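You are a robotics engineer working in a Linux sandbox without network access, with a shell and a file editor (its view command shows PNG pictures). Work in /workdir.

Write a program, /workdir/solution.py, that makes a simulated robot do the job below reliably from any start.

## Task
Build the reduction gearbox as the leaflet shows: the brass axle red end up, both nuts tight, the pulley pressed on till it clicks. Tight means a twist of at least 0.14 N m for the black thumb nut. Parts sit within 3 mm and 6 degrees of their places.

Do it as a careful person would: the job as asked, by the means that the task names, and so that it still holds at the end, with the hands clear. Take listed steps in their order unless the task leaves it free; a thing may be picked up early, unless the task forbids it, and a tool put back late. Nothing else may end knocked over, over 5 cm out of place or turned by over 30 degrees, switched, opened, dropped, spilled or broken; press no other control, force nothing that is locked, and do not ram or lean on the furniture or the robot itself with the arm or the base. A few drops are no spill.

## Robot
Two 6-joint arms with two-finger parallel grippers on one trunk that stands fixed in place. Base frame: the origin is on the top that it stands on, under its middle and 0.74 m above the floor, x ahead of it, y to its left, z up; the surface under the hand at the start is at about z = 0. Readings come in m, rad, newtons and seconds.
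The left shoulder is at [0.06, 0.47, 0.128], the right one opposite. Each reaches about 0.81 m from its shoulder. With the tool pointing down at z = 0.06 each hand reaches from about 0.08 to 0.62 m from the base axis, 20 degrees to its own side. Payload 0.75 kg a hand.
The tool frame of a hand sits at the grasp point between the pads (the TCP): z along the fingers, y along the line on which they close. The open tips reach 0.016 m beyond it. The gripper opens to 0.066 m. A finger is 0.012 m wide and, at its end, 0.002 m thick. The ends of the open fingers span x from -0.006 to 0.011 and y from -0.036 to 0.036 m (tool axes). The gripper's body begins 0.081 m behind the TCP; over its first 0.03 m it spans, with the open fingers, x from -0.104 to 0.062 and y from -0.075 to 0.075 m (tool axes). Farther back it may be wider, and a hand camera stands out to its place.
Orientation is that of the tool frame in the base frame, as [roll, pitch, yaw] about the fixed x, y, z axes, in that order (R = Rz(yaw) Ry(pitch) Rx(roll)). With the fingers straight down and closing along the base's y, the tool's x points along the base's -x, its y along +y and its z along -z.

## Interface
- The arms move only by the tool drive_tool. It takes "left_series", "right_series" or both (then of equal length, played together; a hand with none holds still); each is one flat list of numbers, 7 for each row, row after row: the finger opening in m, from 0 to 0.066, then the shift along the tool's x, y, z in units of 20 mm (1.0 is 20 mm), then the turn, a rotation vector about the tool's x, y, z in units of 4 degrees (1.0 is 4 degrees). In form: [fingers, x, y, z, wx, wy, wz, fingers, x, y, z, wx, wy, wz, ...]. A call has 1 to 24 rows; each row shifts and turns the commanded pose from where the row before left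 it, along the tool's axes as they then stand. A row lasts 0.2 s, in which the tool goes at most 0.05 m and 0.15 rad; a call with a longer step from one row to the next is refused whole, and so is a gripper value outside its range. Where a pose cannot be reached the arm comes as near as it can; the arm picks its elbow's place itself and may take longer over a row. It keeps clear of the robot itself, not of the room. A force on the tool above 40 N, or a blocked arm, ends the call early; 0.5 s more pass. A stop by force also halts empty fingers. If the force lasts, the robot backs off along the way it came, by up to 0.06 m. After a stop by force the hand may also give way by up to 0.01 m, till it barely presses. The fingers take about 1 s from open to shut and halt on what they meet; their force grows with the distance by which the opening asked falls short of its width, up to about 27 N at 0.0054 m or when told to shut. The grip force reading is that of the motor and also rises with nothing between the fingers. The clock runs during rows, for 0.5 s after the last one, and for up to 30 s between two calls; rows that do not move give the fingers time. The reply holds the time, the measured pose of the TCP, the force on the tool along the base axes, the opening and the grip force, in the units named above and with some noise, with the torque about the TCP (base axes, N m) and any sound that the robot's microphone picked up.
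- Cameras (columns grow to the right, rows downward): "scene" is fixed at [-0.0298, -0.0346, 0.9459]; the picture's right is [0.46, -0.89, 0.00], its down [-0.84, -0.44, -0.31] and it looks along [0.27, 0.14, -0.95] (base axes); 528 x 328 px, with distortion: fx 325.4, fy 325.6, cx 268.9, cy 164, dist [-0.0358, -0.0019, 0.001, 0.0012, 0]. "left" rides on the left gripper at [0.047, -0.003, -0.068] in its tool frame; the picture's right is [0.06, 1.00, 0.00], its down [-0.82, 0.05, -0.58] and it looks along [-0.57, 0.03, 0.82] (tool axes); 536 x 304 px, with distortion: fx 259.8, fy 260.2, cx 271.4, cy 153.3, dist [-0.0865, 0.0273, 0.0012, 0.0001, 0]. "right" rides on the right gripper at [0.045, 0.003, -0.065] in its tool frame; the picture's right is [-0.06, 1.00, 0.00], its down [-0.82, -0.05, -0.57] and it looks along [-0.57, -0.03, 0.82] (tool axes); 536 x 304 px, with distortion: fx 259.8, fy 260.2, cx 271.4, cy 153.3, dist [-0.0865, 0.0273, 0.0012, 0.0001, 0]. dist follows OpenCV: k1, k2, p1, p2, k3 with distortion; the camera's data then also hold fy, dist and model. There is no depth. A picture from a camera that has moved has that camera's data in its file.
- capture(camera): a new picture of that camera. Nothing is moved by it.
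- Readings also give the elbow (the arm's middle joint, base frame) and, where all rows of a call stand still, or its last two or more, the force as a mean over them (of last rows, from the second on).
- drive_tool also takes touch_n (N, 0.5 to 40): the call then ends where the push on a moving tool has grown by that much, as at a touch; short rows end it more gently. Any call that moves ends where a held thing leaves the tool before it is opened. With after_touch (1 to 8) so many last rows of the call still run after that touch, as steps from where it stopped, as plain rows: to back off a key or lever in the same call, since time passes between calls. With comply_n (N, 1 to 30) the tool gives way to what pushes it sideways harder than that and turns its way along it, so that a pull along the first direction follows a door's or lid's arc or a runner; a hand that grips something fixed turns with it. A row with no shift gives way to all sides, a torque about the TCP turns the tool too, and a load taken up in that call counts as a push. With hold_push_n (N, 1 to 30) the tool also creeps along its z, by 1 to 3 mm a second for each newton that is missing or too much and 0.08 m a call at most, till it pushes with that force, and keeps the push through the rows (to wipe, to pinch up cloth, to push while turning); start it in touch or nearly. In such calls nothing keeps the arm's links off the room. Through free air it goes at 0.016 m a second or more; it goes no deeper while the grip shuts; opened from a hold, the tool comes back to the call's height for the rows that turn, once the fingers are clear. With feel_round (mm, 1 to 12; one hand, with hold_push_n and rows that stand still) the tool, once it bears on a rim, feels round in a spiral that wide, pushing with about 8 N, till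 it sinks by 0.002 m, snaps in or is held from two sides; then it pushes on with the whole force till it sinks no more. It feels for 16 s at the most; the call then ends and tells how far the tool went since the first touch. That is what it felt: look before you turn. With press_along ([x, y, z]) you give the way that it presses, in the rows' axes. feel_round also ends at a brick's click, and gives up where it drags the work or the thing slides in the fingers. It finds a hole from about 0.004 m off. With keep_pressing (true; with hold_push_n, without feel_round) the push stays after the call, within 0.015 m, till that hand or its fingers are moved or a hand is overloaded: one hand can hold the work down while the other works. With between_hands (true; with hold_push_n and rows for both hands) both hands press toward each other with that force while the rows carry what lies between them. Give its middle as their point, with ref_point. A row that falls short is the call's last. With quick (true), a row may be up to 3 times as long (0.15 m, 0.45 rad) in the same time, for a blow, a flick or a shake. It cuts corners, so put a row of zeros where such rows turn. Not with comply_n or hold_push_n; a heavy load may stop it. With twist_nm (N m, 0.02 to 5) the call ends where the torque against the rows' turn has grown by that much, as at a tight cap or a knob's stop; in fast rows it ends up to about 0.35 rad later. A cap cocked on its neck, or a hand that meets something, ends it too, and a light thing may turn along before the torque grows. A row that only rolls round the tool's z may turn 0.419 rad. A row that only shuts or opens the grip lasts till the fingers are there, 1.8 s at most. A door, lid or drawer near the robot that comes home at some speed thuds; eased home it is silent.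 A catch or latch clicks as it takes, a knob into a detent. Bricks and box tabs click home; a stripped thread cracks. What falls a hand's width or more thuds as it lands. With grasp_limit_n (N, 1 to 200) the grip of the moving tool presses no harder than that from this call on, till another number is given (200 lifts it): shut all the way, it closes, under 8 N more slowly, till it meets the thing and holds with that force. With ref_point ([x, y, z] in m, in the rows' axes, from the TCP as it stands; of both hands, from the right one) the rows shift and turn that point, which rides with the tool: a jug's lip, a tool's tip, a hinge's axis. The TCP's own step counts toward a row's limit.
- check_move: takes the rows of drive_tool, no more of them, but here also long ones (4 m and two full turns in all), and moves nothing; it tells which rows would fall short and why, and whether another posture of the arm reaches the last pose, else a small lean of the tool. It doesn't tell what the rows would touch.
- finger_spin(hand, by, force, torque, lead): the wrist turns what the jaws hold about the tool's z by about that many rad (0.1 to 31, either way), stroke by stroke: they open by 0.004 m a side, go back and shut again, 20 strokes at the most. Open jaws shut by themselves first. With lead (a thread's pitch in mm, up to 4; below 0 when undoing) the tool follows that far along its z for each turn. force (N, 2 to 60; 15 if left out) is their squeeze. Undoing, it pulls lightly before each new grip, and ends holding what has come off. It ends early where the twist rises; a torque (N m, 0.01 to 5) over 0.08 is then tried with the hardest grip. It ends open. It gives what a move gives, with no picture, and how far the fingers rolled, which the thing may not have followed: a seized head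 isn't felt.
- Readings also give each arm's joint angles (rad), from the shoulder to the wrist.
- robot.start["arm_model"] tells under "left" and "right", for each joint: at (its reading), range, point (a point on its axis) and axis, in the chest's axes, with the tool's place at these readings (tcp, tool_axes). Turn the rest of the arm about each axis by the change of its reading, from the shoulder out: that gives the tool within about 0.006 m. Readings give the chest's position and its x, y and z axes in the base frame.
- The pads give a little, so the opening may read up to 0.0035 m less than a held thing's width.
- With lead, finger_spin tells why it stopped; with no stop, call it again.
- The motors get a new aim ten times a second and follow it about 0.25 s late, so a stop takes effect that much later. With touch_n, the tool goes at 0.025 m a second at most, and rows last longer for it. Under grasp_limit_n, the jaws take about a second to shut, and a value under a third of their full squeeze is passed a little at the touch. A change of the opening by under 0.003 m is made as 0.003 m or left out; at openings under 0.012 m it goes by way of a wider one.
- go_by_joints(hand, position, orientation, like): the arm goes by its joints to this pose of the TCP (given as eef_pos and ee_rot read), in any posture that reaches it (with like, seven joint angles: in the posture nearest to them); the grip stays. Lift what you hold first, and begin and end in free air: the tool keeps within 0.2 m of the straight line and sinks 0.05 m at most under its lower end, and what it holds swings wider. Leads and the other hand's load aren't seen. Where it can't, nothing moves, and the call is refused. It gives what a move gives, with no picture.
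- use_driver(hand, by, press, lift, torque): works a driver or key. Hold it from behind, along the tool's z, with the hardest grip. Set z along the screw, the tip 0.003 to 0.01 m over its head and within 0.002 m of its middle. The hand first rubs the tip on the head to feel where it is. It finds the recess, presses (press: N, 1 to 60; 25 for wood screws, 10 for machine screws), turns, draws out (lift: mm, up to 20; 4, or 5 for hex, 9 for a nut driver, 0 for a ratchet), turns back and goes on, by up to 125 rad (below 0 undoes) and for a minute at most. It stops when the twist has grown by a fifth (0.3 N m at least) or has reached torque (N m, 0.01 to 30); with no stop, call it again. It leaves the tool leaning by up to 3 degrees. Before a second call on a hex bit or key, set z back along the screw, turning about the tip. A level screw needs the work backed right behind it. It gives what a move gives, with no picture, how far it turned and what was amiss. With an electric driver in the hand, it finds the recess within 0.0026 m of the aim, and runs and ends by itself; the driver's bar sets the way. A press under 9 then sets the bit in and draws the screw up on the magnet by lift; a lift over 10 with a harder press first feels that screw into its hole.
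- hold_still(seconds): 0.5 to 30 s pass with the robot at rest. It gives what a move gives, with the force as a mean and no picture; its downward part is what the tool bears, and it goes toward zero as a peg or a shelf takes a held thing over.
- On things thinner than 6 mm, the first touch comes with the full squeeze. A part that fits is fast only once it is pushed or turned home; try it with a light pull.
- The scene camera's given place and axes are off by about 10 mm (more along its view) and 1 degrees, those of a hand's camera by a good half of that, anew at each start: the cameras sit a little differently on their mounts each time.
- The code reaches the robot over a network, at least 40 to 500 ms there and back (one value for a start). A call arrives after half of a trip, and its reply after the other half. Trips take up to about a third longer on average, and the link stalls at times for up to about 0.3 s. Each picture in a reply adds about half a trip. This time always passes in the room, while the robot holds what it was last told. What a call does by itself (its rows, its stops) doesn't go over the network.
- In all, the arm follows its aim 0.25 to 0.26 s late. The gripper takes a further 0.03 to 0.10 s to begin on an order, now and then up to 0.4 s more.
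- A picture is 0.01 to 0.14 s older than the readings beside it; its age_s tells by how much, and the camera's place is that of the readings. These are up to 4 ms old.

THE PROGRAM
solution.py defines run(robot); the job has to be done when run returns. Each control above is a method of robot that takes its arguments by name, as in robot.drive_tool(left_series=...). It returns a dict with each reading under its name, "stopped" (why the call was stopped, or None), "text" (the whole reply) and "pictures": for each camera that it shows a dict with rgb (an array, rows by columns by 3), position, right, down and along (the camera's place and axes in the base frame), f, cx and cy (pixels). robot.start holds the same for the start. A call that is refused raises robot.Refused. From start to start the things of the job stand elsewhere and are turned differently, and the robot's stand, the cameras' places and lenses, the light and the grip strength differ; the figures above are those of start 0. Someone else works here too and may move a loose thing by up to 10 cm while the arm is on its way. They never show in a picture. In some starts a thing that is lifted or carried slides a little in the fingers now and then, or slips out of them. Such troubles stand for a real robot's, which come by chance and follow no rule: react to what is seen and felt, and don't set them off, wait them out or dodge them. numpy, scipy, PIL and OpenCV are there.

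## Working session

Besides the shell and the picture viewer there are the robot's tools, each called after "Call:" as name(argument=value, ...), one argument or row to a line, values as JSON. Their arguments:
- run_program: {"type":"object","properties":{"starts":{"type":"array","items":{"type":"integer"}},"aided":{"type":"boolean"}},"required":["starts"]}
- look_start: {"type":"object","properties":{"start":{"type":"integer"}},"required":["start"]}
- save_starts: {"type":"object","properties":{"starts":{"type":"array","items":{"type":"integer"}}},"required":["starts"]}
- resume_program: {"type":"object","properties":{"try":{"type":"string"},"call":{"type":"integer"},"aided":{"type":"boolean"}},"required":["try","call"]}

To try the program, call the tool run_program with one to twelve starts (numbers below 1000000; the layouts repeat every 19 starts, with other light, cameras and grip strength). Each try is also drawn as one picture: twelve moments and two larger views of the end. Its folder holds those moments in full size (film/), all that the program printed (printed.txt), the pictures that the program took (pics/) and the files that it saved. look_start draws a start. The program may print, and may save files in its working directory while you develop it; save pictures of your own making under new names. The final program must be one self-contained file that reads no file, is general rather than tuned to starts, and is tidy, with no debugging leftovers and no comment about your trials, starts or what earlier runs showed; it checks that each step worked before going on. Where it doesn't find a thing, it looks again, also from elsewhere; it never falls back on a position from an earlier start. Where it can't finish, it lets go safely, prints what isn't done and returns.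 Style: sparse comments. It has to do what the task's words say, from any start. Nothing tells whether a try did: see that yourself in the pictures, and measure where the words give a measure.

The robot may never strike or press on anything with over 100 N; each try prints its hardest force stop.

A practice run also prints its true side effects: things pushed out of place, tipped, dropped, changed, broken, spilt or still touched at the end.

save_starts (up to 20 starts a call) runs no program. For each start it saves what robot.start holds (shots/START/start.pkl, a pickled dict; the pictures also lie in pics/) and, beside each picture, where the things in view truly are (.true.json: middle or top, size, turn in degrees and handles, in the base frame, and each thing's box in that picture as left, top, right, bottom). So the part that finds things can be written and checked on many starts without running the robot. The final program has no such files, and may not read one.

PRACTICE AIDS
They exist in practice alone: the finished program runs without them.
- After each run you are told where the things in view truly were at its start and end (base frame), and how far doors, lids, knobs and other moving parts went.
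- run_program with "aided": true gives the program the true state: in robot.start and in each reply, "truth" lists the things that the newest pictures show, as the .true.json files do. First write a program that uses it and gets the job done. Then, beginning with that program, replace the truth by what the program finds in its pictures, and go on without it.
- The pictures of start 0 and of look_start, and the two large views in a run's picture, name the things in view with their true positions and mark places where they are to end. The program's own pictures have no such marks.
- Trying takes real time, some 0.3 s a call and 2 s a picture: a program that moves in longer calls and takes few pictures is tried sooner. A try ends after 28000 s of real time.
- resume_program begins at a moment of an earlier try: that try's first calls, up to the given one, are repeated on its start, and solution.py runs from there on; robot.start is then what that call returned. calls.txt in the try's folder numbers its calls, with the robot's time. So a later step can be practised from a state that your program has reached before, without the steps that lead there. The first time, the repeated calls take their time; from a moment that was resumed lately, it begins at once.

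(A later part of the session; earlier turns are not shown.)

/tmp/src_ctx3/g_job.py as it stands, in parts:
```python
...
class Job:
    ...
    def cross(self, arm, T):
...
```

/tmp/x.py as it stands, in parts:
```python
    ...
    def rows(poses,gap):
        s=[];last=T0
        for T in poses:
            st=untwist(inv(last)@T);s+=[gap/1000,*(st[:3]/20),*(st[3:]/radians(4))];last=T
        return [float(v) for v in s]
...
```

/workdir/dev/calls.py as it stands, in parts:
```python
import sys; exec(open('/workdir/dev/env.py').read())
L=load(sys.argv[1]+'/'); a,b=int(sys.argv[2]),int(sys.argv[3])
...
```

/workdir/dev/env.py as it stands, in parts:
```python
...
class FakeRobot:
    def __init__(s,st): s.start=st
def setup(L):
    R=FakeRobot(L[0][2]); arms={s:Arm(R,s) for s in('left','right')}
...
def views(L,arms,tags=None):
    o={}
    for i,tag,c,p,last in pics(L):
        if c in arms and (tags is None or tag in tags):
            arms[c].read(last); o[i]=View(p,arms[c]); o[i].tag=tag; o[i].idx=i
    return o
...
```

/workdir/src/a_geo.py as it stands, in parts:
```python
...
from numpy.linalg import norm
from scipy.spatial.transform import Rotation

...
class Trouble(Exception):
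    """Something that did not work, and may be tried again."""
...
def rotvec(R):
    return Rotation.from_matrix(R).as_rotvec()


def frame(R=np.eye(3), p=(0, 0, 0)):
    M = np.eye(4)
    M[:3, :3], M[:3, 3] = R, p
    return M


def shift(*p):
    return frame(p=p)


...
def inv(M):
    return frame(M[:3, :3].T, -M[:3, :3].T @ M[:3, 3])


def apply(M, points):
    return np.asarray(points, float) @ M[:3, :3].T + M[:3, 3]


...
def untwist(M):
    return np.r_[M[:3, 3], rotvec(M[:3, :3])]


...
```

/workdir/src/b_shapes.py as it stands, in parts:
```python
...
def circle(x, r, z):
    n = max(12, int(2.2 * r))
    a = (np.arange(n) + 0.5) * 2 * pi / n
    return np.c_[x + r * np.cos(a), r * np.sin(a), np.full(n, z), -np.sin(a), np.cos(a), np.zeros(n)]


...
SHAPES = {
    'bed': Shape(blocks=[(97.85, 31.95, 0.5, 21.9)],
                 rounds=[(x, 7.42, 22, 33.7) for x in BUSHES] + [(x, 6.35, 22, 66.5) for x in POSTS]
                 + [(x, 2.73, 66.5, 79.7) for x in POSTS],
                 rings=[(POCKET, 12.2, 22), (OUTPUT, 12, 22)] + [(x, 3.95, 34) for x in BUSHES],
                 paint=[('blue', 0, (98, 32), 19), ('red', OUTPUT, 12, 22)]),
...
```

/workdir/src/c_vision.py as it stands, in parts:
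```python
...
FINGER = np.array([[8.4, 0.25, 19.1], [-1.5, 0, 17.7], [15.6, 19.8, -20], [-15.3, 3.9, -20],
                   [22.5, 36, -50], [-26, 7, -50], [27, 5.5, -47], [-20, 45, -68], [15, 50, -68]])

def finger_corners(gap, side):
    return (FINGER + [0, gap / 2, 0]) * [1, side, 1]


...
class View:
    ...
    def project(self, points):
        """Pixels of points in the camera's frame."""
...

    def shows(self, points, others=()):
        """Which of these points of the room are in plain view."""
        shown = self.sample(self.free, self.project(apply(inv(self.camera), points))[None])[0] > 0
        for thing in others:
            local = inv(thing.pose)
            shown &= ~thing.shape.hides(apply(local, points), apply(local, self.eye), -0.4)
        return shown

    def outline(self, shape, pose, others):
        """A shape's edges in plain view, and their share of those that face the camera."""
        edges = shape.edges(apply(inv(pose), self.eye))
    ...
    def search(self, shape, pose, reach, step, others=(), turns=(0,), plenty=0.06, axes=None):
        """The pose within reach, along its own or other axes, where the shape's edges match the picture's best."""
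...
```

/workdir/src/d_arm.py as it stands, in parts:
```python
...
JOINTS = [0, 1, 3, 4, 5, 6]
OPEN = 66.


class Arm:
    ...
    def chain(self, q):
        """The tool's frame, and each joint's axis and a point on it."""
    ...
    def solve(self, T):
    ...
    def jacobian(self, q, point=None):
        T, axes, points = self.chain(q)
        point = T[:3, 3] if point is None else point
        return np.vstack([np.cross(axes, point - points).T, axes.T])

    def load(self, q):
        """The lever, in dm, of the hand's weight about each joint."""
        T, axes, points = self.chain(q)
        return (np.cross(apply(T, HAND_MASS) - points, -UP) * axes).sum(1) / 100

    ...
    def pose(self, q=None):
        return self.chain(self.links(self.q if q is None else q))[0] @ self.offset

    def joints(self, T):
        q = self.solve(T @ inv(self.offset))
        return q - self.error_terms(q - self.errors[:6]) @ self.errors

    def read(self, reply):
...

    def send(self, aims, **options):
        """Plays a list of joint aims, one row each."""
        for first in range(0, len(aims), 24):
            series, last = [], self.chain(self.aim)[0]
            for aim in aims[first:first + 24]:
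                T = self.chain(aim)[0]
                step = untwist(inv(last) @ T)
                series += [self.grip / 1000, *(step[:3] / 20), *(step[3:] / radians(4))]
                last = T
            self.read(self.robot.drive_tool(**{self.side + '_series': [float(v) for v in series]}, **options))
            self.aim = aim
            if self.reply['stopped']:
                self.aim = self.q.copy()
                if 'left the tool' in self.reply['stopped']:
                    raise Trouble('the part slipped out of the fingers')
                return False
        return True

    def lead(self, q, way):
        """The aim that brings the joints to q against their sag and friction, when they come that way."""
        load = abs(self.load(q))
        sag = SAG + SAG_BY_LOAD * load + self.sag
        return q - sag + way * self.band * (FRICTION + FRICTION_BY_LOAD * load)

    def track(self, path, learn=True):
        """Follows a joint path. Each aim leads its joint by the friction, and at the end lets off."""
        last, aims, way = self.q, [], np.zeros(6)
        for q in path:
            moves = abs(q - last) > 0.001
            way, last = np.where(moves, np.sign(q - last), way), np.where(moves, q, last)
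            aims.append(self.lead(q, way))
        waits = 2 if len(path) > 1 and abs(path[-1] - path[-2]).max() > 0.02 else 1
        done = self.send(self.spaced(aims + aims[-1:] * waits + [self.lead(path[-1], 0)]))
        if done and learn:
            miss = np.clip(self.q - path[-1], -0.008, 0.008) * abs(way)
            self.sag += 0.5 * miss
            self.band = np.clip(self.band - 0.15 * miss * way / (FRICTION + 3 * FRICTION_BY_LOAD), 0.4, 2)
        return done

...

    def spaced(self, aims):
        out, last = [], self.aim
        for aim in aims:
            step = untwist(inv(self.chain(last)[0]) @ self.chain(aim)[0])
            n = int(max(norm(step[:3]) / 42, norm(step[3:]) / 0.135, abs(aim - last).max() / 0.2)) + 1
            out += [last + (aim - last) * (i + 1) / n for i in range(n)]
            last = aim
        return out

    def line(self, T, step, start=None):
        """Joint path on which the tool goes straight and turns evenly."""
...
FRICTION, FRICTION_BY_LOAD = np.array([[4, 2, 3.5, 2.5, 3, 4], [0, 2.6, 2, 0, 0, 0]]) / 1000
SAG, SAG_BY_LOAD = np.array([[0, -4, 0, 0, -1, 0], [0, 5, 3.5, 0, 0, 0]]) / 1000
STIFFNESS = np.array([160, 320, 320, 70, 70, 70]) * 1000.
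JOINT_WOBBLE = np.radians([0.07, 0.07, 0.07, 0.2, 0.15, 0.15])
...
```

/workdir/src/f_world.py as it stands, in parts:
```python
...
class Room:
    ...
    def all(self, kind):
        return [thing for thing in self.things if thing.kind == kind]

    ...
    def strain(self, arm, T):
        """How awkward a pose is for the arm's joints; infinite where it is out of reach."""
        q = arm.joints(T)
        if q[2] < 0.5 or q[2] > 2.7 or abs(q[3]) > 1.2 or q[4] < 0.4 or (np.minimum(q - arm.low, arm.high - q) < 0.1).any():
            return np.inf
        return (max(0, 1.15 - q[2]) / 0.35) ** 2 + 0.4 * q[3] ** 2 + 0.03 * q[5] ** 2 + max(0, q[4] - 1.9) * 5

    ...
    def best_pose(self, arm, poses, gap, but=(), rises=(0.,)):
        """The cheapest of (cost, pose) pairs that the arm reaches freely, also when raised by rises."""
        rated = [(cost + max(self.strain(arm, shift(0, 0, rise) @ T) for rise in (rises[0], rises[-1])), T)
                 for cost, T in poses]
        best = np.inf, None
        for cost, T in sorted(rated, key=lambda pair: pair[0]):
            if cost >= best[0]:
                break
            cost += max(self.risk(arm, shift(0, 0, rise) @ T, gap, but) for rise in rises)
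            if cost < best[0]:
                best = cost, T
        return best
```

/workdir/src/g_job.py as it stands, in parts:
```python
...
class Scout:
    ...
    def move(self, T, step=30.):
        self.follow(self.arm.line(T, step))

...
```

View /tmp/a.png

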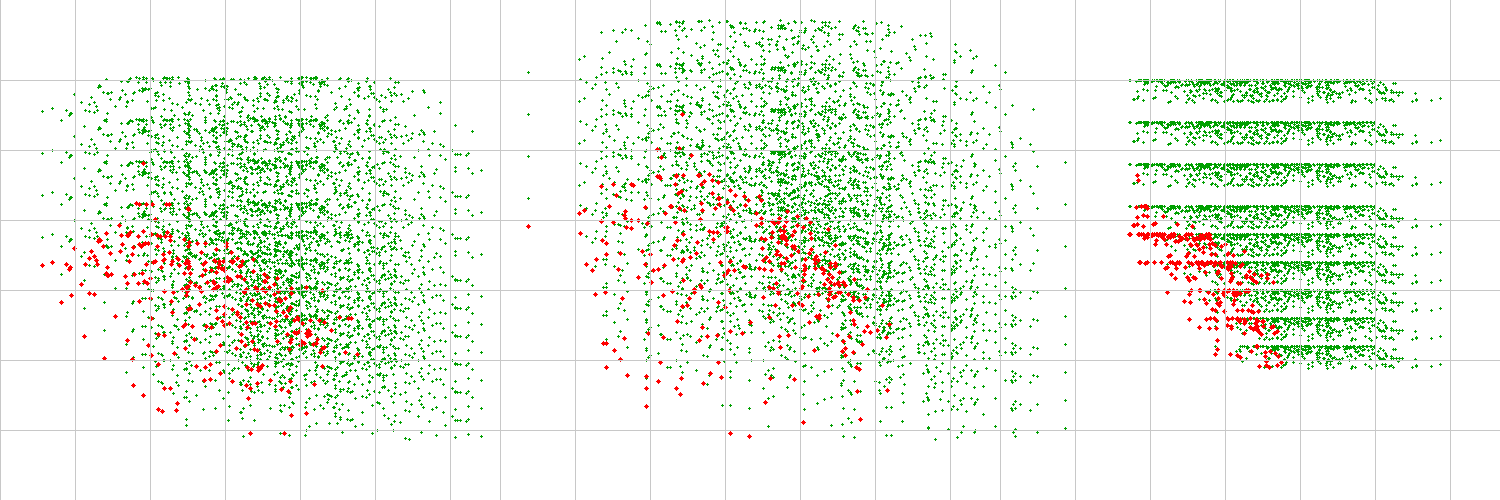

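```bash
cd /workdir && sed -i '/^r=np.hypot/,$d' /tmp/t.py && cat >> /tmp/t.py <<'E'
from scipy.optimize import minimize
mid=Ts@[0,0,-90,1]; dm=norm(mid[:,:3]-[0,0,100],axis=1); sel=dm<215; print(sel.sum())
T=Ts[sel]; b=bad[sel]; Ti=np.array([inv(t) for t in T])
def dist(p):
    cx,cz,hx,hy,hz,z0,z1=p[:7]
    pts=np.array([[0,0,z,1] for z in np.linspace(z0,z1,7)]); L=(Ti@pts.T)[:,:3].transpose(0,2,1)
    return norm(np.maximum(abs(L-[cx,0,cz])-np.abs([hx,hy,hz]),0),axis=2).min(1)
def loss(p): return np.logaddexp(0,np.where(b,1,-1)*(dist(p)-p[7])/2).sum()
best=None
for seed in range(6):
    rg=np.random.default_rng(seed); p0=np.array([0,-90,30,30,30,40,110,130.])+rg.normal(0,15,8)
    r=minimize(loss,p0,method='Powell',options=dict(maxiter=40)); d=dist(r.x); thr=d[b].max()
    print(r.x.round(),round(r.fun),'errors',((d<r.x[7])!=b).sum(),'safe thr',thr.round(),'lost',(~b&(d<thr)).sum())
# direction of the base in the tool's frame
L=Ti@[0,0,100,1]; az=np.degrees(np.arctan2(abs(L[:,1]),L[:,0])); d=dm[sel]
for lo in range(0,180,15):
    s=(az>=lo)&(az<lo+15); print(lo,'max bad',d[s&b].max(initial=0).round(),'min good',np.percentile(d[s&~b],[0,5]).round())
for k in range(19):
    tr=[]
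    for f in glob.glob(f'/workdir/shots/{k}/pics/*scene*.true.json'):
        import json; J=json.load(open(f)); J=J if isinstance(J,list) else J.get('things',J)
        tr=[(round(norm(np.array(t['centre'][:2])*1000-[60,470])),t['name']) for t in J]
    print(k,sorted(tr)[:2])
E
python /tmp/t.py
```

```text
4619 312 accepted 3176 of them bad 121
2124
[  -2. -134.    0.   22.   85.   24.   24.  166.] 597 errors 174 safe thr 192.0 lost 811
[  -2.  -81.    0.   24.   31. -134.   26.  163.] 596 errors 169 safe thr 191.0 lost 823
[  -2. -109.   -0.  -24.   60.  -15.   25.  164.] 596 errors 170 safe thr 191.0 lost 819
[ -2. -59.  -0.  23.  10.  25. -30. 164.] 597 errors 172 safe thr 192.0 lost 828
[  -2. -112.   -0.   24.   64.   14.   24.  163.] 597 errors 170 safe thr 191.0 lost 858
[  -2. -126.   -0.   24.   76.   22.   27.  163.] 596 errors 169 safe thr 191.0 lost 819
0 max bad 175.0 min good [131. 146.]
15 max bad 168.0 min good [140. 151.]
30 max bad 189.0 min good [143. 149.]
45 max bad 178.0 min good [141. 160.]
60 max bad 184.0 min good [145. 159.]
75 max bad 174.0 min good [147. 163.]
90 max bad 188.0 min good [140. 158.]
105 max bad 185.0 min good [140. 152.]
120 max bad 191.0 min good [130. 153.]
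135 max bad 186.0 min good [129. 148.]
150 max bad 180.0 min good [146. 158.]
165 max bad 162.0 min good [146. 161.]
0 [(226, 'pinion motor'), (392, 'green nylon gear')]
1 [(196, 'short steel axle'), (202, 'green nylon gear')]
2 [(125, 'pinion motor'), (254, 'yellow nylon gear')]
3 [(220, 'pinion motor'), (366, 'green nylon gear')]
4 [(314, 'pinion motor'), (424, 'white nylon gear')]
5 [(310, 'yellow nylon gear'), (403, 'green nylon gear')]
6 [(352, 'gearbox bed'), (392, 'green nylon gear')]
7 [(300, 'green nylon gear'), (353, 'yellow nylon gear')]
8 [(251, 'short steel axle'), (280, 'long output axle')]
9 [(339, 'yellow nylon gear'), (395, 'green nylon gear')]
10 [(310, 'pinion motor'), (358, 'black thumb nut')]
11 [(280, 'long output axle'), (295, 'green nylon gear')]
12 [(150, 'short collar'), (249, 'green nylon gear')]
13 [(200, 'long collar'), (225, 'short steel axle')]
14 [(231, 'short steel axle'), (264, 'short steel axle')]
15 [(360, 'yellow nylon gear'), (376, 'long collar')]
16 [(231, 'short steel axle'), (264, 'short steel axle')]
17 [(225, 'short steel axle'), (251, 'short steel axle')]
18 [(216, 'pinion motor'), (280, 'long output axle')]
```

```bash
cd /workdir && sed -i '/^def dist/,$d' /tmp/t.py && cat >> /tmp/t.py <<'E'
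sg=np.array([np.sign(s[4].shoulder[1]) for s in N])[sel]
az=np.degrees(np.arctan2(-T[:,1,3]*sg,T[:,0,3])); d=dm[sel]
for lo in range(-20,100,10):
    s=(az>=lo)&(az<lo+10); print(lo,'max bad',d[s&b].max(initial=0).round(),'min good',np.percentile(d[s&~b],[0,5]).round())
for side in (1,-1): s=sg==side; print(side,d[s&b].max(),np.percentile(d[s&~b],[0,5,20]).round())
q=Q[sel]
X=np.c_[q[:,1],q[:,2],np.cos(q[:,3]),q[:,4],np.cos(q[:,5]),np.cos(2*q[:,5]),np.sin(2*q[:,5])*q[:,3],np.cos(4*q[:,5]),np.cos(4*q[:,0]),np.cos(2*q[:,0]),np.cos(q[:,0]),q[:,1]**2,q[:,4]**2,q[:,1]*q[:,4],q[:,2]*q[:,4]]
def fit(X,name):
    X=np.c_[(X-X.mean(0))/X.std(0),np.ones(len(X))]
    r=minimize(lambda w:np.logaddexp(0,np.where(b,-1,1)*(X@w)).sum()+.001*w@w,np.zeros(X.shape[1])); print(name,round(r.fun),(((X@r.x)>0)!=b).sum(),r.x.round(1))
fit(X,'all'); fit(X[:,[0,1,2,3,11,12,13,14]],'no yaw'); fit(X[:,[0,1,2,3,4,5,6,7,11,12,13,14]],'no q0')
E
python /tmp/t.py
```

```text
4619 312 accepted 3176 of them bad 121
2124
-20 max bad 191.0 min good [140. 157.]
-10 max bad 188.0 min good [140. 154.]
0 max bad 188.0 min good [143. 164.]
10 max bad 180.0 min good [144. 153.]
20 max bad 184.0 min good [129. 150.]
30 max bad 180.0 min good [130. 152.]
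40 max bad 189.0 min good [136. 152.]
50 max bad 184.0 min good [132. 152.]
60 max bad 178.0 min good [133. 149.]
70 max bad 177.0 min good [146. 158.]
80 max bad 181.0 min good [143. 150.]
90 max bad 185.0 min good [131. 151.]
1 187.899884789673 [129. 153. 172.]
-1 190.63466054666424 [130. 152. 171.]
all 416 188 [  4.8  11.2   1.6  41.7  -0.1  -0.7   0.1  -0.2   0.1  -0.2   0.4  -1.1 -10.   -3.2 -24.3  -4.3]
no yaw 440 205 [  3.8   8.8   1.1  29.8  -1.7  -8.6  -3.6 -16.   -4. ]
no q0 420 181 [  5.   11.3   1.6  43.   -0.1  -0.7   0.   -0.3  -1.1 -10.3  -3.5 -25.3  -4.2]
```

```bash
cd /workdir && sed -i '/^sg=/,$d' /tmp/t.py && cat >> /tmp/t.py <<'E'
q=Q[sel]; im=np.full((500,1500,3),255,np.uint8)
lean=np.degrees(np.arctan2((T[:,:2,2]*T[:,:2,3]).sum(1)/norm(T[:,:2,3],axis=1),-T[:,2,2]))
wr=T@[0,0,-arms['left'].hand,1]; print(arms['left'].hand,arms['left'].upper,arms['left'].fore)
for k,(x,y) in enumerate(((q[:,2],q[:,4]),(q[:,2],q[:,1]),(np.hypot(T[:,0,3],T[:,1,3]),T[:,2,3]+lean/5))):
    print(x.min(),x.max(),y.min(),y.max())
    x=(x-x.min())/np.ptp(x)*480+10+k*500; y=490-(y-y.min())/np.ptp(y)*480
    for bb in (0,1):
        for u,v in zip(x[b==bb],y[b==bb]): cv2.circle(im,(int(u),int(v)),2 if bb else 1,(0,0,255) if bb else (0,160,0),-1)
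cv2.imwrite('/tmp/a.png',im)
import re
sh=[float(re.search(r'short by ([\d.]+)',t).group(1)) for _,_,_,t in D if 'short by' in t]; print(np.percentile(sh,[0,5,25,50,75,100]))
E
python /tmp/t.py
```

```text
4619 312 accepted 3176 of them bad 121
2124
199.741783310353 305.9155765893591 300.03728101687636
2.319672068816649 2.9087285377188623 0.3936646672100538 1.9331672297403222
2.319672068816649 2.9087285377188623 -0.9979345539615078 0.045567180618948655
90.03547195364773 242.84901916630935 13.247616015207354 213.86062578845153
[0.   0.   0.01 0.01 0.02 0.06]
```

View /tmp/a.png

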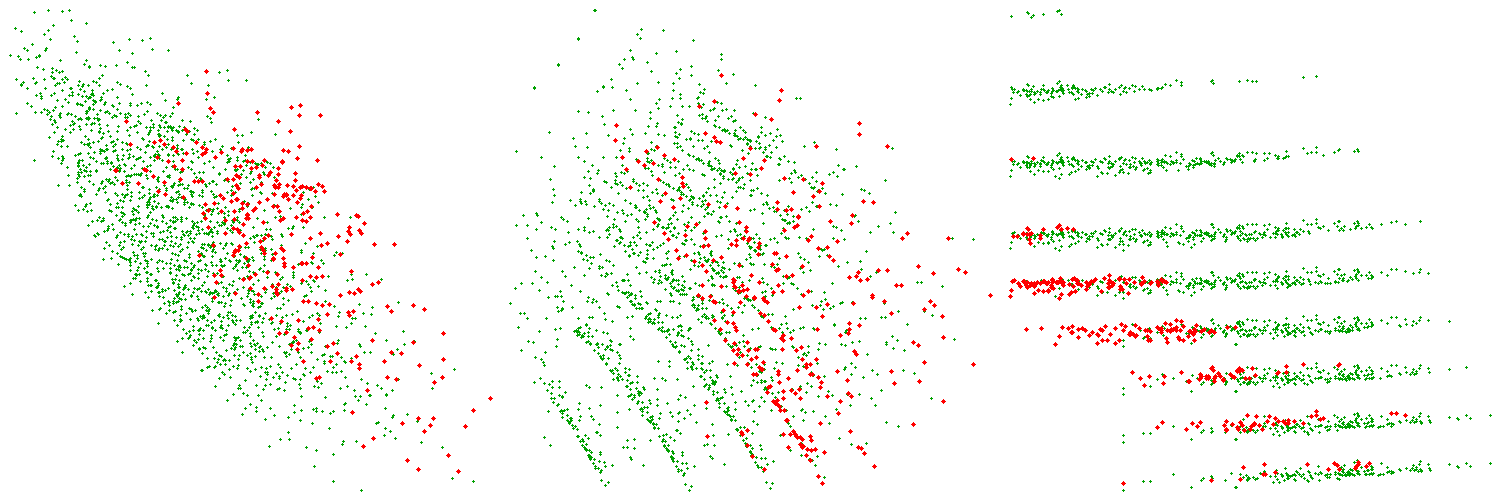

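```bash
cd /workdir && sed -i '/^q=Q/,$d' /tmp/t.py && cat >> /tmp/t.py <<'E'
r=np.hypot(T[:,0,3],T[:,1,3]); q=Q[sel]
lean=np.degrees(np.arctan2((T[:,:2,2]*T[:,:2,3]).sum(1)/r,-T[:,2,2]))
xdir=np.degrees(np.arctan2(np.cross(T[:,:2,3],T[:,:2,0]),(T[:,:2,3]*T[:,:2,0]).sum(1)))
for i in np.where((T[:,2,3]<50)&((r<160)|b&(r>185)))[0]: print('BAD ' if b[i] else 'good',round(r[i]),T[i,2,3],'lean out',round(lean[i]),'x dir',round(xdir[i]),q[i].round(2))
E
python /tmp/t.py 2>&1 | sort -k1,1 -k2n | grep -v Deprec | head -70; grep -E "=== plan|sees motor" runs/025_start2/printed.txt | head -8 | cut -c1-200
```

```text
  xdir=np.degrees(np.arctan2(np.cross(T[:,:2,3],T[:,:2,0]),(T[:,:2,3]*T[:,:2,0]).sum(1)))
2124
4619 312 accepted 3176 of them bad 121
BAD  126 20.0 lean out -21 x dir 24 [-1.36 -0.18  2.62 -0.11  1.08  2.95]
BAD  137 40.0 lean out -4 x dir 164 [ 0.96 -0.49  2.71  0.02  0.99  0.24]
BAD  139 40.0 lean out 8 x dir 178 [ 0.76 -0.68  2.81 -0.01  0.87  0.06]
BAD  146 40.0 lean out -8 x dir -152 [ 0.06 -0.39  2.65 -0.07  1.02 -0.36]
BAD  148 40.0 lean out 5 x dir 145 [ 1.63 -0.58  2.76 -0.09  0.87  0.77]
BAD  150 40.0 lean out -1 x dir 54 [ 1.08 -0.47  2.7  -0.04  0.94  2.26]
BAD  151 40.0 lean out 8 x dir 160 [-0.03 -0.62  2.79 -0.09  0.83  0.49]
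BAD  154 20.0 lean out -13 x dir 116 [ 1.03 -0.1   2.58  0.36  1.08  0.47]
BAD  158 40.0 lean out 0 x dir 91 [-1.26 -0.46  2.69 -0.05  0.91  1.64]
BAD  159 40.0 lean out -10 x dir 116 [-0.37 -0.24  2.58  0.3   1.1   0.61]
BAD  159 40.0 lean out -6 x dir 111 [ 1.3  -0.31  2.61  0.27  1.04  0.75]
BAD  159 40.0 lean out 10 x dir -29 [-0.03 -0.59  2.78 -0.16  0.8  -2.37]
BAD  186 40.0 lean out 21 x dir -12 [-1.49 -0.6   2.83 -0.23  0.58 -2.62]
BAD  188 40.0 lean out 22 x dir 22 [ 0.06 -0.59  2.84  0.44  0.6   2.18]
BAD  188 40.0 lean out 31 x dir 151 [-0.29 -0.57  2.91 -0.89  0.69  1.72]
BAD  189 40.0 lean out 13 x dir -126 [ 0.4  -0.42  2.71  0.49  0.81 -1.64]
BAD  190 40.0 lean out 16 x dir -51 [ 1.06 -0.42  2.74 -0.59  0.8  -1.4 ]
BAD  191 20.0 lean out 9 x dir -105 [-0.23 -0.13  2.65  0.69  0.93 -2.38]
BAD  193 20.0 lean out 22 x dir 26 [-0.17 -0.45  2.86  0.64  0.5   1.84]
BAD  194 20.0 lean out 17 x dir 169 [ 0.51 -0.44  2.81 -0.18  0.49  0.44]
BAD  195 20.0 lean out 9 x dir -74 [ 0.43 -0.15  2.65 -0.67  0.9  -0.84]
BAD  200 20.0 lean out 12 x dir -61 [ 2.04 -0.25  2.7  -0.62  0.75 -1.2 ]
BAD  200 20.0 lean out 16 x dir -32 [-1.35 -0.37  2.77 -0.44  0.56 -2.  ]
BAD  201 20.0 lean out 20 x dir 125 [ 1.03 -0.23  2.75 -0.85  0.78  2.18]
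BAD  201 20.0 lean out 23 x dir -50 [-0.23 -0.25  2.78 -0.91  0.75 -0.98]
BAD  203 20.0 lean out 15 x dir -23 [-0.14 -0.37  2.75 -0.29  0.53 -2.35]
BAD  205 20.0 lean out 22 x dir -54 [ 1.35 -0.2   2.75 -0.9   0.8  -0.9 ]
BAD  211 40.0 lean out 26 x dir 31 [ 0.96 -0.45  2.8   0.77  0.61  1.61]
BAD  213 40.0 lean out 27 x dir 17 [-1.19 -0.51  2.82  0.54  0.46  2.19]
BAD  216 40.0 lean out 22 x dir -36 [ 0.38 -0.4   2.74 -0.66  0.64 -1.65]
good 126 20.0 lean out -34 x dir 180 [1.21 0.   2.51 0.   1.22 0.  ]
good 126 40.0 lean out -21 x dir 24 [-1.36 -0.25  2.59 -0.11  1.18  2.94]
good 126 40.0 lean out -34 x dir 180 [ 1.21 -0.07  2.49  0.    1.31  0.  ]
good 133 20.0 lean out -16 x dir 175 [ 1.36 -0.24  2.64  0.02  1.02  0.05]
good 133 40.0 lean out -16 x dir 175 [ 1.36 -0.31  2.61  0.02  1.13  0.05]
good 135 20.0 lean out -17 x dir -177 [-0.61 -0.23  2.63 -0.01  1.03 -0.02]
good 135 40.0 lean out -17 x dir -177 [-0.61 -0.3   2.6  -0.01  1.13 -0.03]
good 142 20.0 lean out -1 x dir -173 [ 1.65 -0.44  2.76 -0.    0.83 -0.12]
good 142 40.0 lean out -1 x dir -173 [ 1.65 -0.51  2.72 -0.    0.95 -0.12]
good 148 20.0 lean out -28 x dir -30 [ 0.49  0.    2.48  0.17  1.19 -2.94]
good 148 40.0 lean out -28 x dir -30 [ 0.49 -0.06  2.46  0.16  1.28 -2.93]
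good 151 20.0 lean out -14 x dir 45 [-0.04 -0.17  2.6  -0.21  1.03  2.73]
good 151 40.0 lean out -14 x dir 45 [-0.04 -0.24  2.57 -0.2   1.12  2.71]
good 152 20.0 lean out -9 x dir -176 [ 0.01 -0.28  2.65 -0.01  0.93 -0.05]
good 152 40.0 lean out -9 x dir -176 [ 0.01 -0.35  2.62 -0.01  1.03 -0.05]
good 154 20.0 lean out -5 x dir 163 [-0.76 -0.33  2.69  0.03  0.87  0.25]
good 154 40.0 lean out -13 x dir 116 [ 1.03 -0.17  2.55  0.35  1.17  0.5 ]
good 154 40.0 lean out -5 x dir 163 [-0.76 -0.4   2.65  0.03  0.98  0.25]
good 155 20.0 lean out -11 x dir 174 [-1.22 -0.25  2.63  0.02  0.95  0.07]
good 155 40.0 lean out -11 x dir 174 [-1.22 -0.31  2.59  0.02  1.05  0.07]
good 159 20.0 lean out -14 x dir -45 [ 0.41 -0.16  2.57  0.21  1.02 -2.72]
good 159 40.0 lean out -14 x dir -45 [ 0.41 -0.22  2.55  0.2   1.11 -2.7 ]
[70] === plan Step(kind='motor', x=-55.0, seat=6, mouth=22) 5.39 left [-0.4 -0.3  2.6  0.   1.  -0.1]
[74] sees motor 0.58 1.00 [ 0.2 -2.2 -0.1 -0.1 -0.   0.2] in tool [ -2.3  -3.9 134. ] true [177, 426] foot 0 tilt 0
[77] sees motor 0.61 1.00 [ 1.   3.6 -0.1  0.2  0.1 16.2] in tool [-13.    5.4  63.2] true [177, 426] foot 0 tilt 0
[79] sees motor 0.66 1.00 [-0.5 -0.3  0.  -0.1 -0.1  5.2] in tool [-4.8  0.8 32. ] true [177, 426] foot 0 tilt 0
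[81] sees motor 0.69 1.00 [-0.1 -0.1  0.1 -0.2  0.   0.3] in tool [-3.3  0.5 25.9] true [177, 426] foot 0 tilt 0
[150] === plan Step(kind='steel axle', x=-25.0, seat=22, mouth=34) 0.03 left [-0.7 -0.2  2.5  0.   0.9  0. ]
[186] === plan Step(kind='steel axle', x=7.4, seat=22, mouth=34) 0.35 left [-0.9 -0.2  2.5  0.   0.8 -0.1]
[225] === plan Step(kind='brass axle', x=42.2, seat=22, mouth=34) 1.33 left [-0.9 -0.1  2.4  0.   0.8  0.1]
```

```bash
cd /workdir && rm -rf dev/src_026 && cp -r src dev/src_026 && python - <<'E'
import re
def sub(f,a,b):
    s=open(f).read(); assert s.count(a)==1,(f,a,s.count(a)); open(f,'w').write(s.replace(a,b))
def between(f,a,b,new):
    s=open(f).read(); i=s.index(a); j=s.index(b,i); open(f,'w').write(s[:i]+new+s[j:])
sub('src/a_geo.py','from scipy.spatial.transform','from scipy.spatial import ConvexHull\nfrom scipy.spatial.transform')
f='src/c_vision.py'
sub(f,'''

def finger_corners(gap, side):''','''FINGER_FACES = ConvexHull(FINGER).equations


def finger_corners(gap, side):''')
between(f,'    def shows(self','        for thing in others:\n            local','''    def shows(self, points, others=()):
        """Which of these points of the room are in plain view."""
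        pixels = self.project(apply(inv(self.camera), points))
        shown = ((pixels > 2) & (pixels < self.size - 3)).all(1)
        for side in (-1, 1):
            eye, ends = (apply(inv(self.tool), p) * [1, side, 1] - [0, self.gap / 2, 0] for p in (self.eye, points))
            slopes = (ends - eye) @ FINGER_FACES[:, :3].T + 1e-12
            meets = (0.7 - FINGER_FACES @ [*eye, 1]) / slopes
            shown &= np.where(slopes < 0, meets, 0).max(1) > np.where(slopes > 0, meets, 1).min(1)
''')
f='src/d_arm.py'
sub(f,"OPEN = 66.\n","FINE = [1, 3, 4, 5]\nOPEN = 66.\n")
between(f,'    def send(self','    def lead(self','''    def rows(self, aims):
        series, last = [], self.chain(self.aim)[0]
        for aim in aims:
            T = self.chain(aim)[0]
            step = untwist(inv(last) @ T)
            series += [self.grip / 1000, *(step[:3] / 20), *(step[3:] / radians(4))]
            last = T
        return {self.side + '_series': [float(value) for value in series]}

    def send(self, aims, **options):
        """Plays a list of joint aims, one row each, and tells whether it got to the end."""
        for first in range(0, len(aims), 24):
            batch = aims[first:first + 24]
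            self.read(self.robot.drive_tool(**self.rows(batch), **options))
            stopped, short = self.reply['stopped'] or '', 'out of reach' in self.reply['text']
            self.aim = self.q.copy() if stopped or short else batch[-1]
            if 'left the tool' in stopped:
                raise Trouble('the part slipped out of the fingers')
            if short:
                raise Trouble(f'the {self.side} hand fell short of its aim')
            if stopped:
                return False
        return True

    def cramped(self, T):
        """Whether the hand is so near the robot's body that the robot may not take it there."""
        return norm(apply(T, [0, 0, -90]) - [*self.shoulder[:2], 100]) < 200 or norm(T[:2, 3]) < 125

    def admits(self, T):
        """Asks the robot whether the hand can come down to T, with some room to spare."""
        body = min(self.shoulder[:2], np.zeros(2), key=lambda centre: norm(centre - T[:2, 3])) - T[:2, 3]
        T = shift(*body * 8 / norm(body), 0) @ T
        start, end = (frame(M[:3, :3], (*M[:2, 3], 200)) for M in (self.pose(), T))
        path = [self.joints(start), *self.line(end, 40, self.joints(start))[::-6][::-1], self.joints(T)]
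        return 'fall short' not in self.robot.check_move(**self.rows(path))['text']

''')
between(f,'    def track(self','    def spaced(self','''    def ways(self, path):
        """For each point of a joint path, the way that each joint last went; 0 for one that has stayed."""
        last, way = self.q, np.zeros(6)
        for q in path:
            moves = abs(q - last) > LEAST_MOVE
            way, last = np.where(moves, np.sign(q - last), way), np.where(moves, q, last)
            yield way

    def track(self, path, learn=True):
        """Follows a joint path. Each aim leads its joint by the friction, and at the end lets off."""
        ways = list(self.ways(path))
        aims = list(map(self.lead, path, ways))
        waits = 2 if len(path) > 1 and abs(path[-1] - path[-2]).max() > 0.02 else 1
        done = self.send(self.spaced(aims + aims[-1:] * waits + [self.lead(path[-1], 0)]))
        if done and learn:
            miss = np.clip(self.q - path[-1], -0.008, 0.008) * abs(ways[-1])
            self.sag += 0.5 * miss
            self.band = np.clip(self.band - 0.15 * miss * ways[-1] / (FRICTION + 3 * FRICTION_BY_LOAD), 0.4, 2)
        return done

    def nudged(self, q, T, point):
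        """Joint values near q that put a point of the tool where T has it, by the shoulder's pitch and the wrist."""
        q = q.copy()
        for _ in range(3):
            P = self.pose(q)
            miss = np.r_[apply(T, point) - apply(P, point), rotvec(T[:3, :3] @ P[:3, :3].T)[2]]
            q[FINE] += np.linalg.solve(self.jacobian(q, apply(P, point))[np.ix_([0, 1, 2, 5], FINE)], miss)
        return q

    def finely(self, T, point, tilt=1.):
        """Joint values for a small move. The base and the elbow stick and jerk, so they stay up to that tilt."""
        q = self.nudged(self.q, T, point)
        return q if norm(untwist(inv(T) @ self.pose(q))[3:]) < radians(tilt) else self.joints(T)

    def press(self, poses, point, force):
        """Leads the tool through poses that lie close together, while a point of it bears down with a force."""
        path = [self.finely(poses[0], point, 1.8)]
        for T in poses[1:]:
            path.append(self.nudged(path[-1], T, point))
        give = -self.jacobian(path[0], apply(poses[0], point))[2] * force / STIFFNESS
        aims = [self.lead(q, np.r_[way[0], np.sign(give[1]), way[2:]]) + give for q, way in zip(path, self.ways(path))]
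        return self.send(self.spaced(aims + aims[-1:] * 2))

    def ease(self):
        """Stops pressing, and stays."""
        self.send(self.spaced([self.lead(self.q, 0)]))

''')
sub(f,"STIFFNESS =","LEAST_MOVE = np.array([1, 2.5, 1, 1, 1, 1]) / 1000\nSTIFFNESS =")
f='src/f_world.py'
sub(f,'''            if cost < best[0]:
                best = cost, T''','''            if cost < best[0] and (not arm.cramped(T) or arm.admits(T)):
                best = cost, T''')
sub(f,'''        return (max(0, 1.15 - q[2]) / 0.35) ** 2 + 0.4 * q[3] ** 2 + 0.03 * q[5] ** 2 + max(0, q[4] - 1.9) * 5''',
'''        return ((max(0, 1.15 - q[2]) / 0.35) ** 2 + 0.4 * q[3] ** 2 + 0.03 * q[5] ** 2 + max(0, q[4] - 1.9) * 5
                + arm.cramped(T))''')
sub('dev/env.py',"    def __init__(s,st): s.start=st","    def __init__(s,st): s.start=st\n    def check_move(s,**k): return {'text':'ok'}")
E
cat > /tmp/held.py <<'E'
exec(open('/workdir/dev/env.py').read())
import pickle
class Any:
    def __new__(c,*a,**k): return object.__new__(c)
    def __init__(s,*a,**k): pass
def oldjob(run):
    class U(pickle.Unpickler):
        def persistent_load(s,p): return None if p[0] in('robot','view') else SHAPES.get(p[1]) if p[0]=='shape' else Any if p[1] in('Step','Grip') else globals().get(p[1],Any)
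    return U(open(sorted(glob.glob(f'/workdir/runs/{run}/ck_*.pkl'))[0],'rb')).load()
out=[]
for d in sorted(glob.glob('/workdir/runs/02[56]_start*')):
    run=os.path.basename(d)
    try: job=oldjob(run)
    except Exception as e: print(run,e); continue
    L=load(run+'/'); arms={a.side:a for a in job.arms}
    for a in job.arms: a.heard=''
    V=views(L,arms); prev=None; seq=None
    for i,v in sorted(V.items()):
        if 3.5<v.gap<5.5:
            if seq is None and prev is not None and 14<prev.gap<22:
                c=[(k,t) for k in('steel axle','brass axle') for t in tr(L,prev.idx,k)]
                k,t=min(c,key=lambda c:norm(c[1][0][:2]-prev.tool[:2,3]))
                seq=(run,k,prev,t,[]); out.append(seq)
            if seq:
                c=tr(L,i,seq[1]); seq[4].append((v,min(c,key=lambda t:norm(t[0]-v.tool[:3,3])) if c else None))
        else: seq=None
        prev=v
for s in out:
    for v in [s[2]]+[x[0] for x in s[4]]: v.arm.robot=None; v.arm.reply=None
pickle.dump([(r,k,(p.__dict__|{'arm':p.arm.__dict__}),t,[(v.__dict__|{'arm':None},x) for v,x in vs]) for r,k,p,t,vs in out],open('/tmp/held.pkl','wb'))
print(len(out),sum(len(s[4]) for s in out))
E
python /tmp/held.py
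```

```text
025_start10 list index out of range
025_start4 list index out of range
34 287
```

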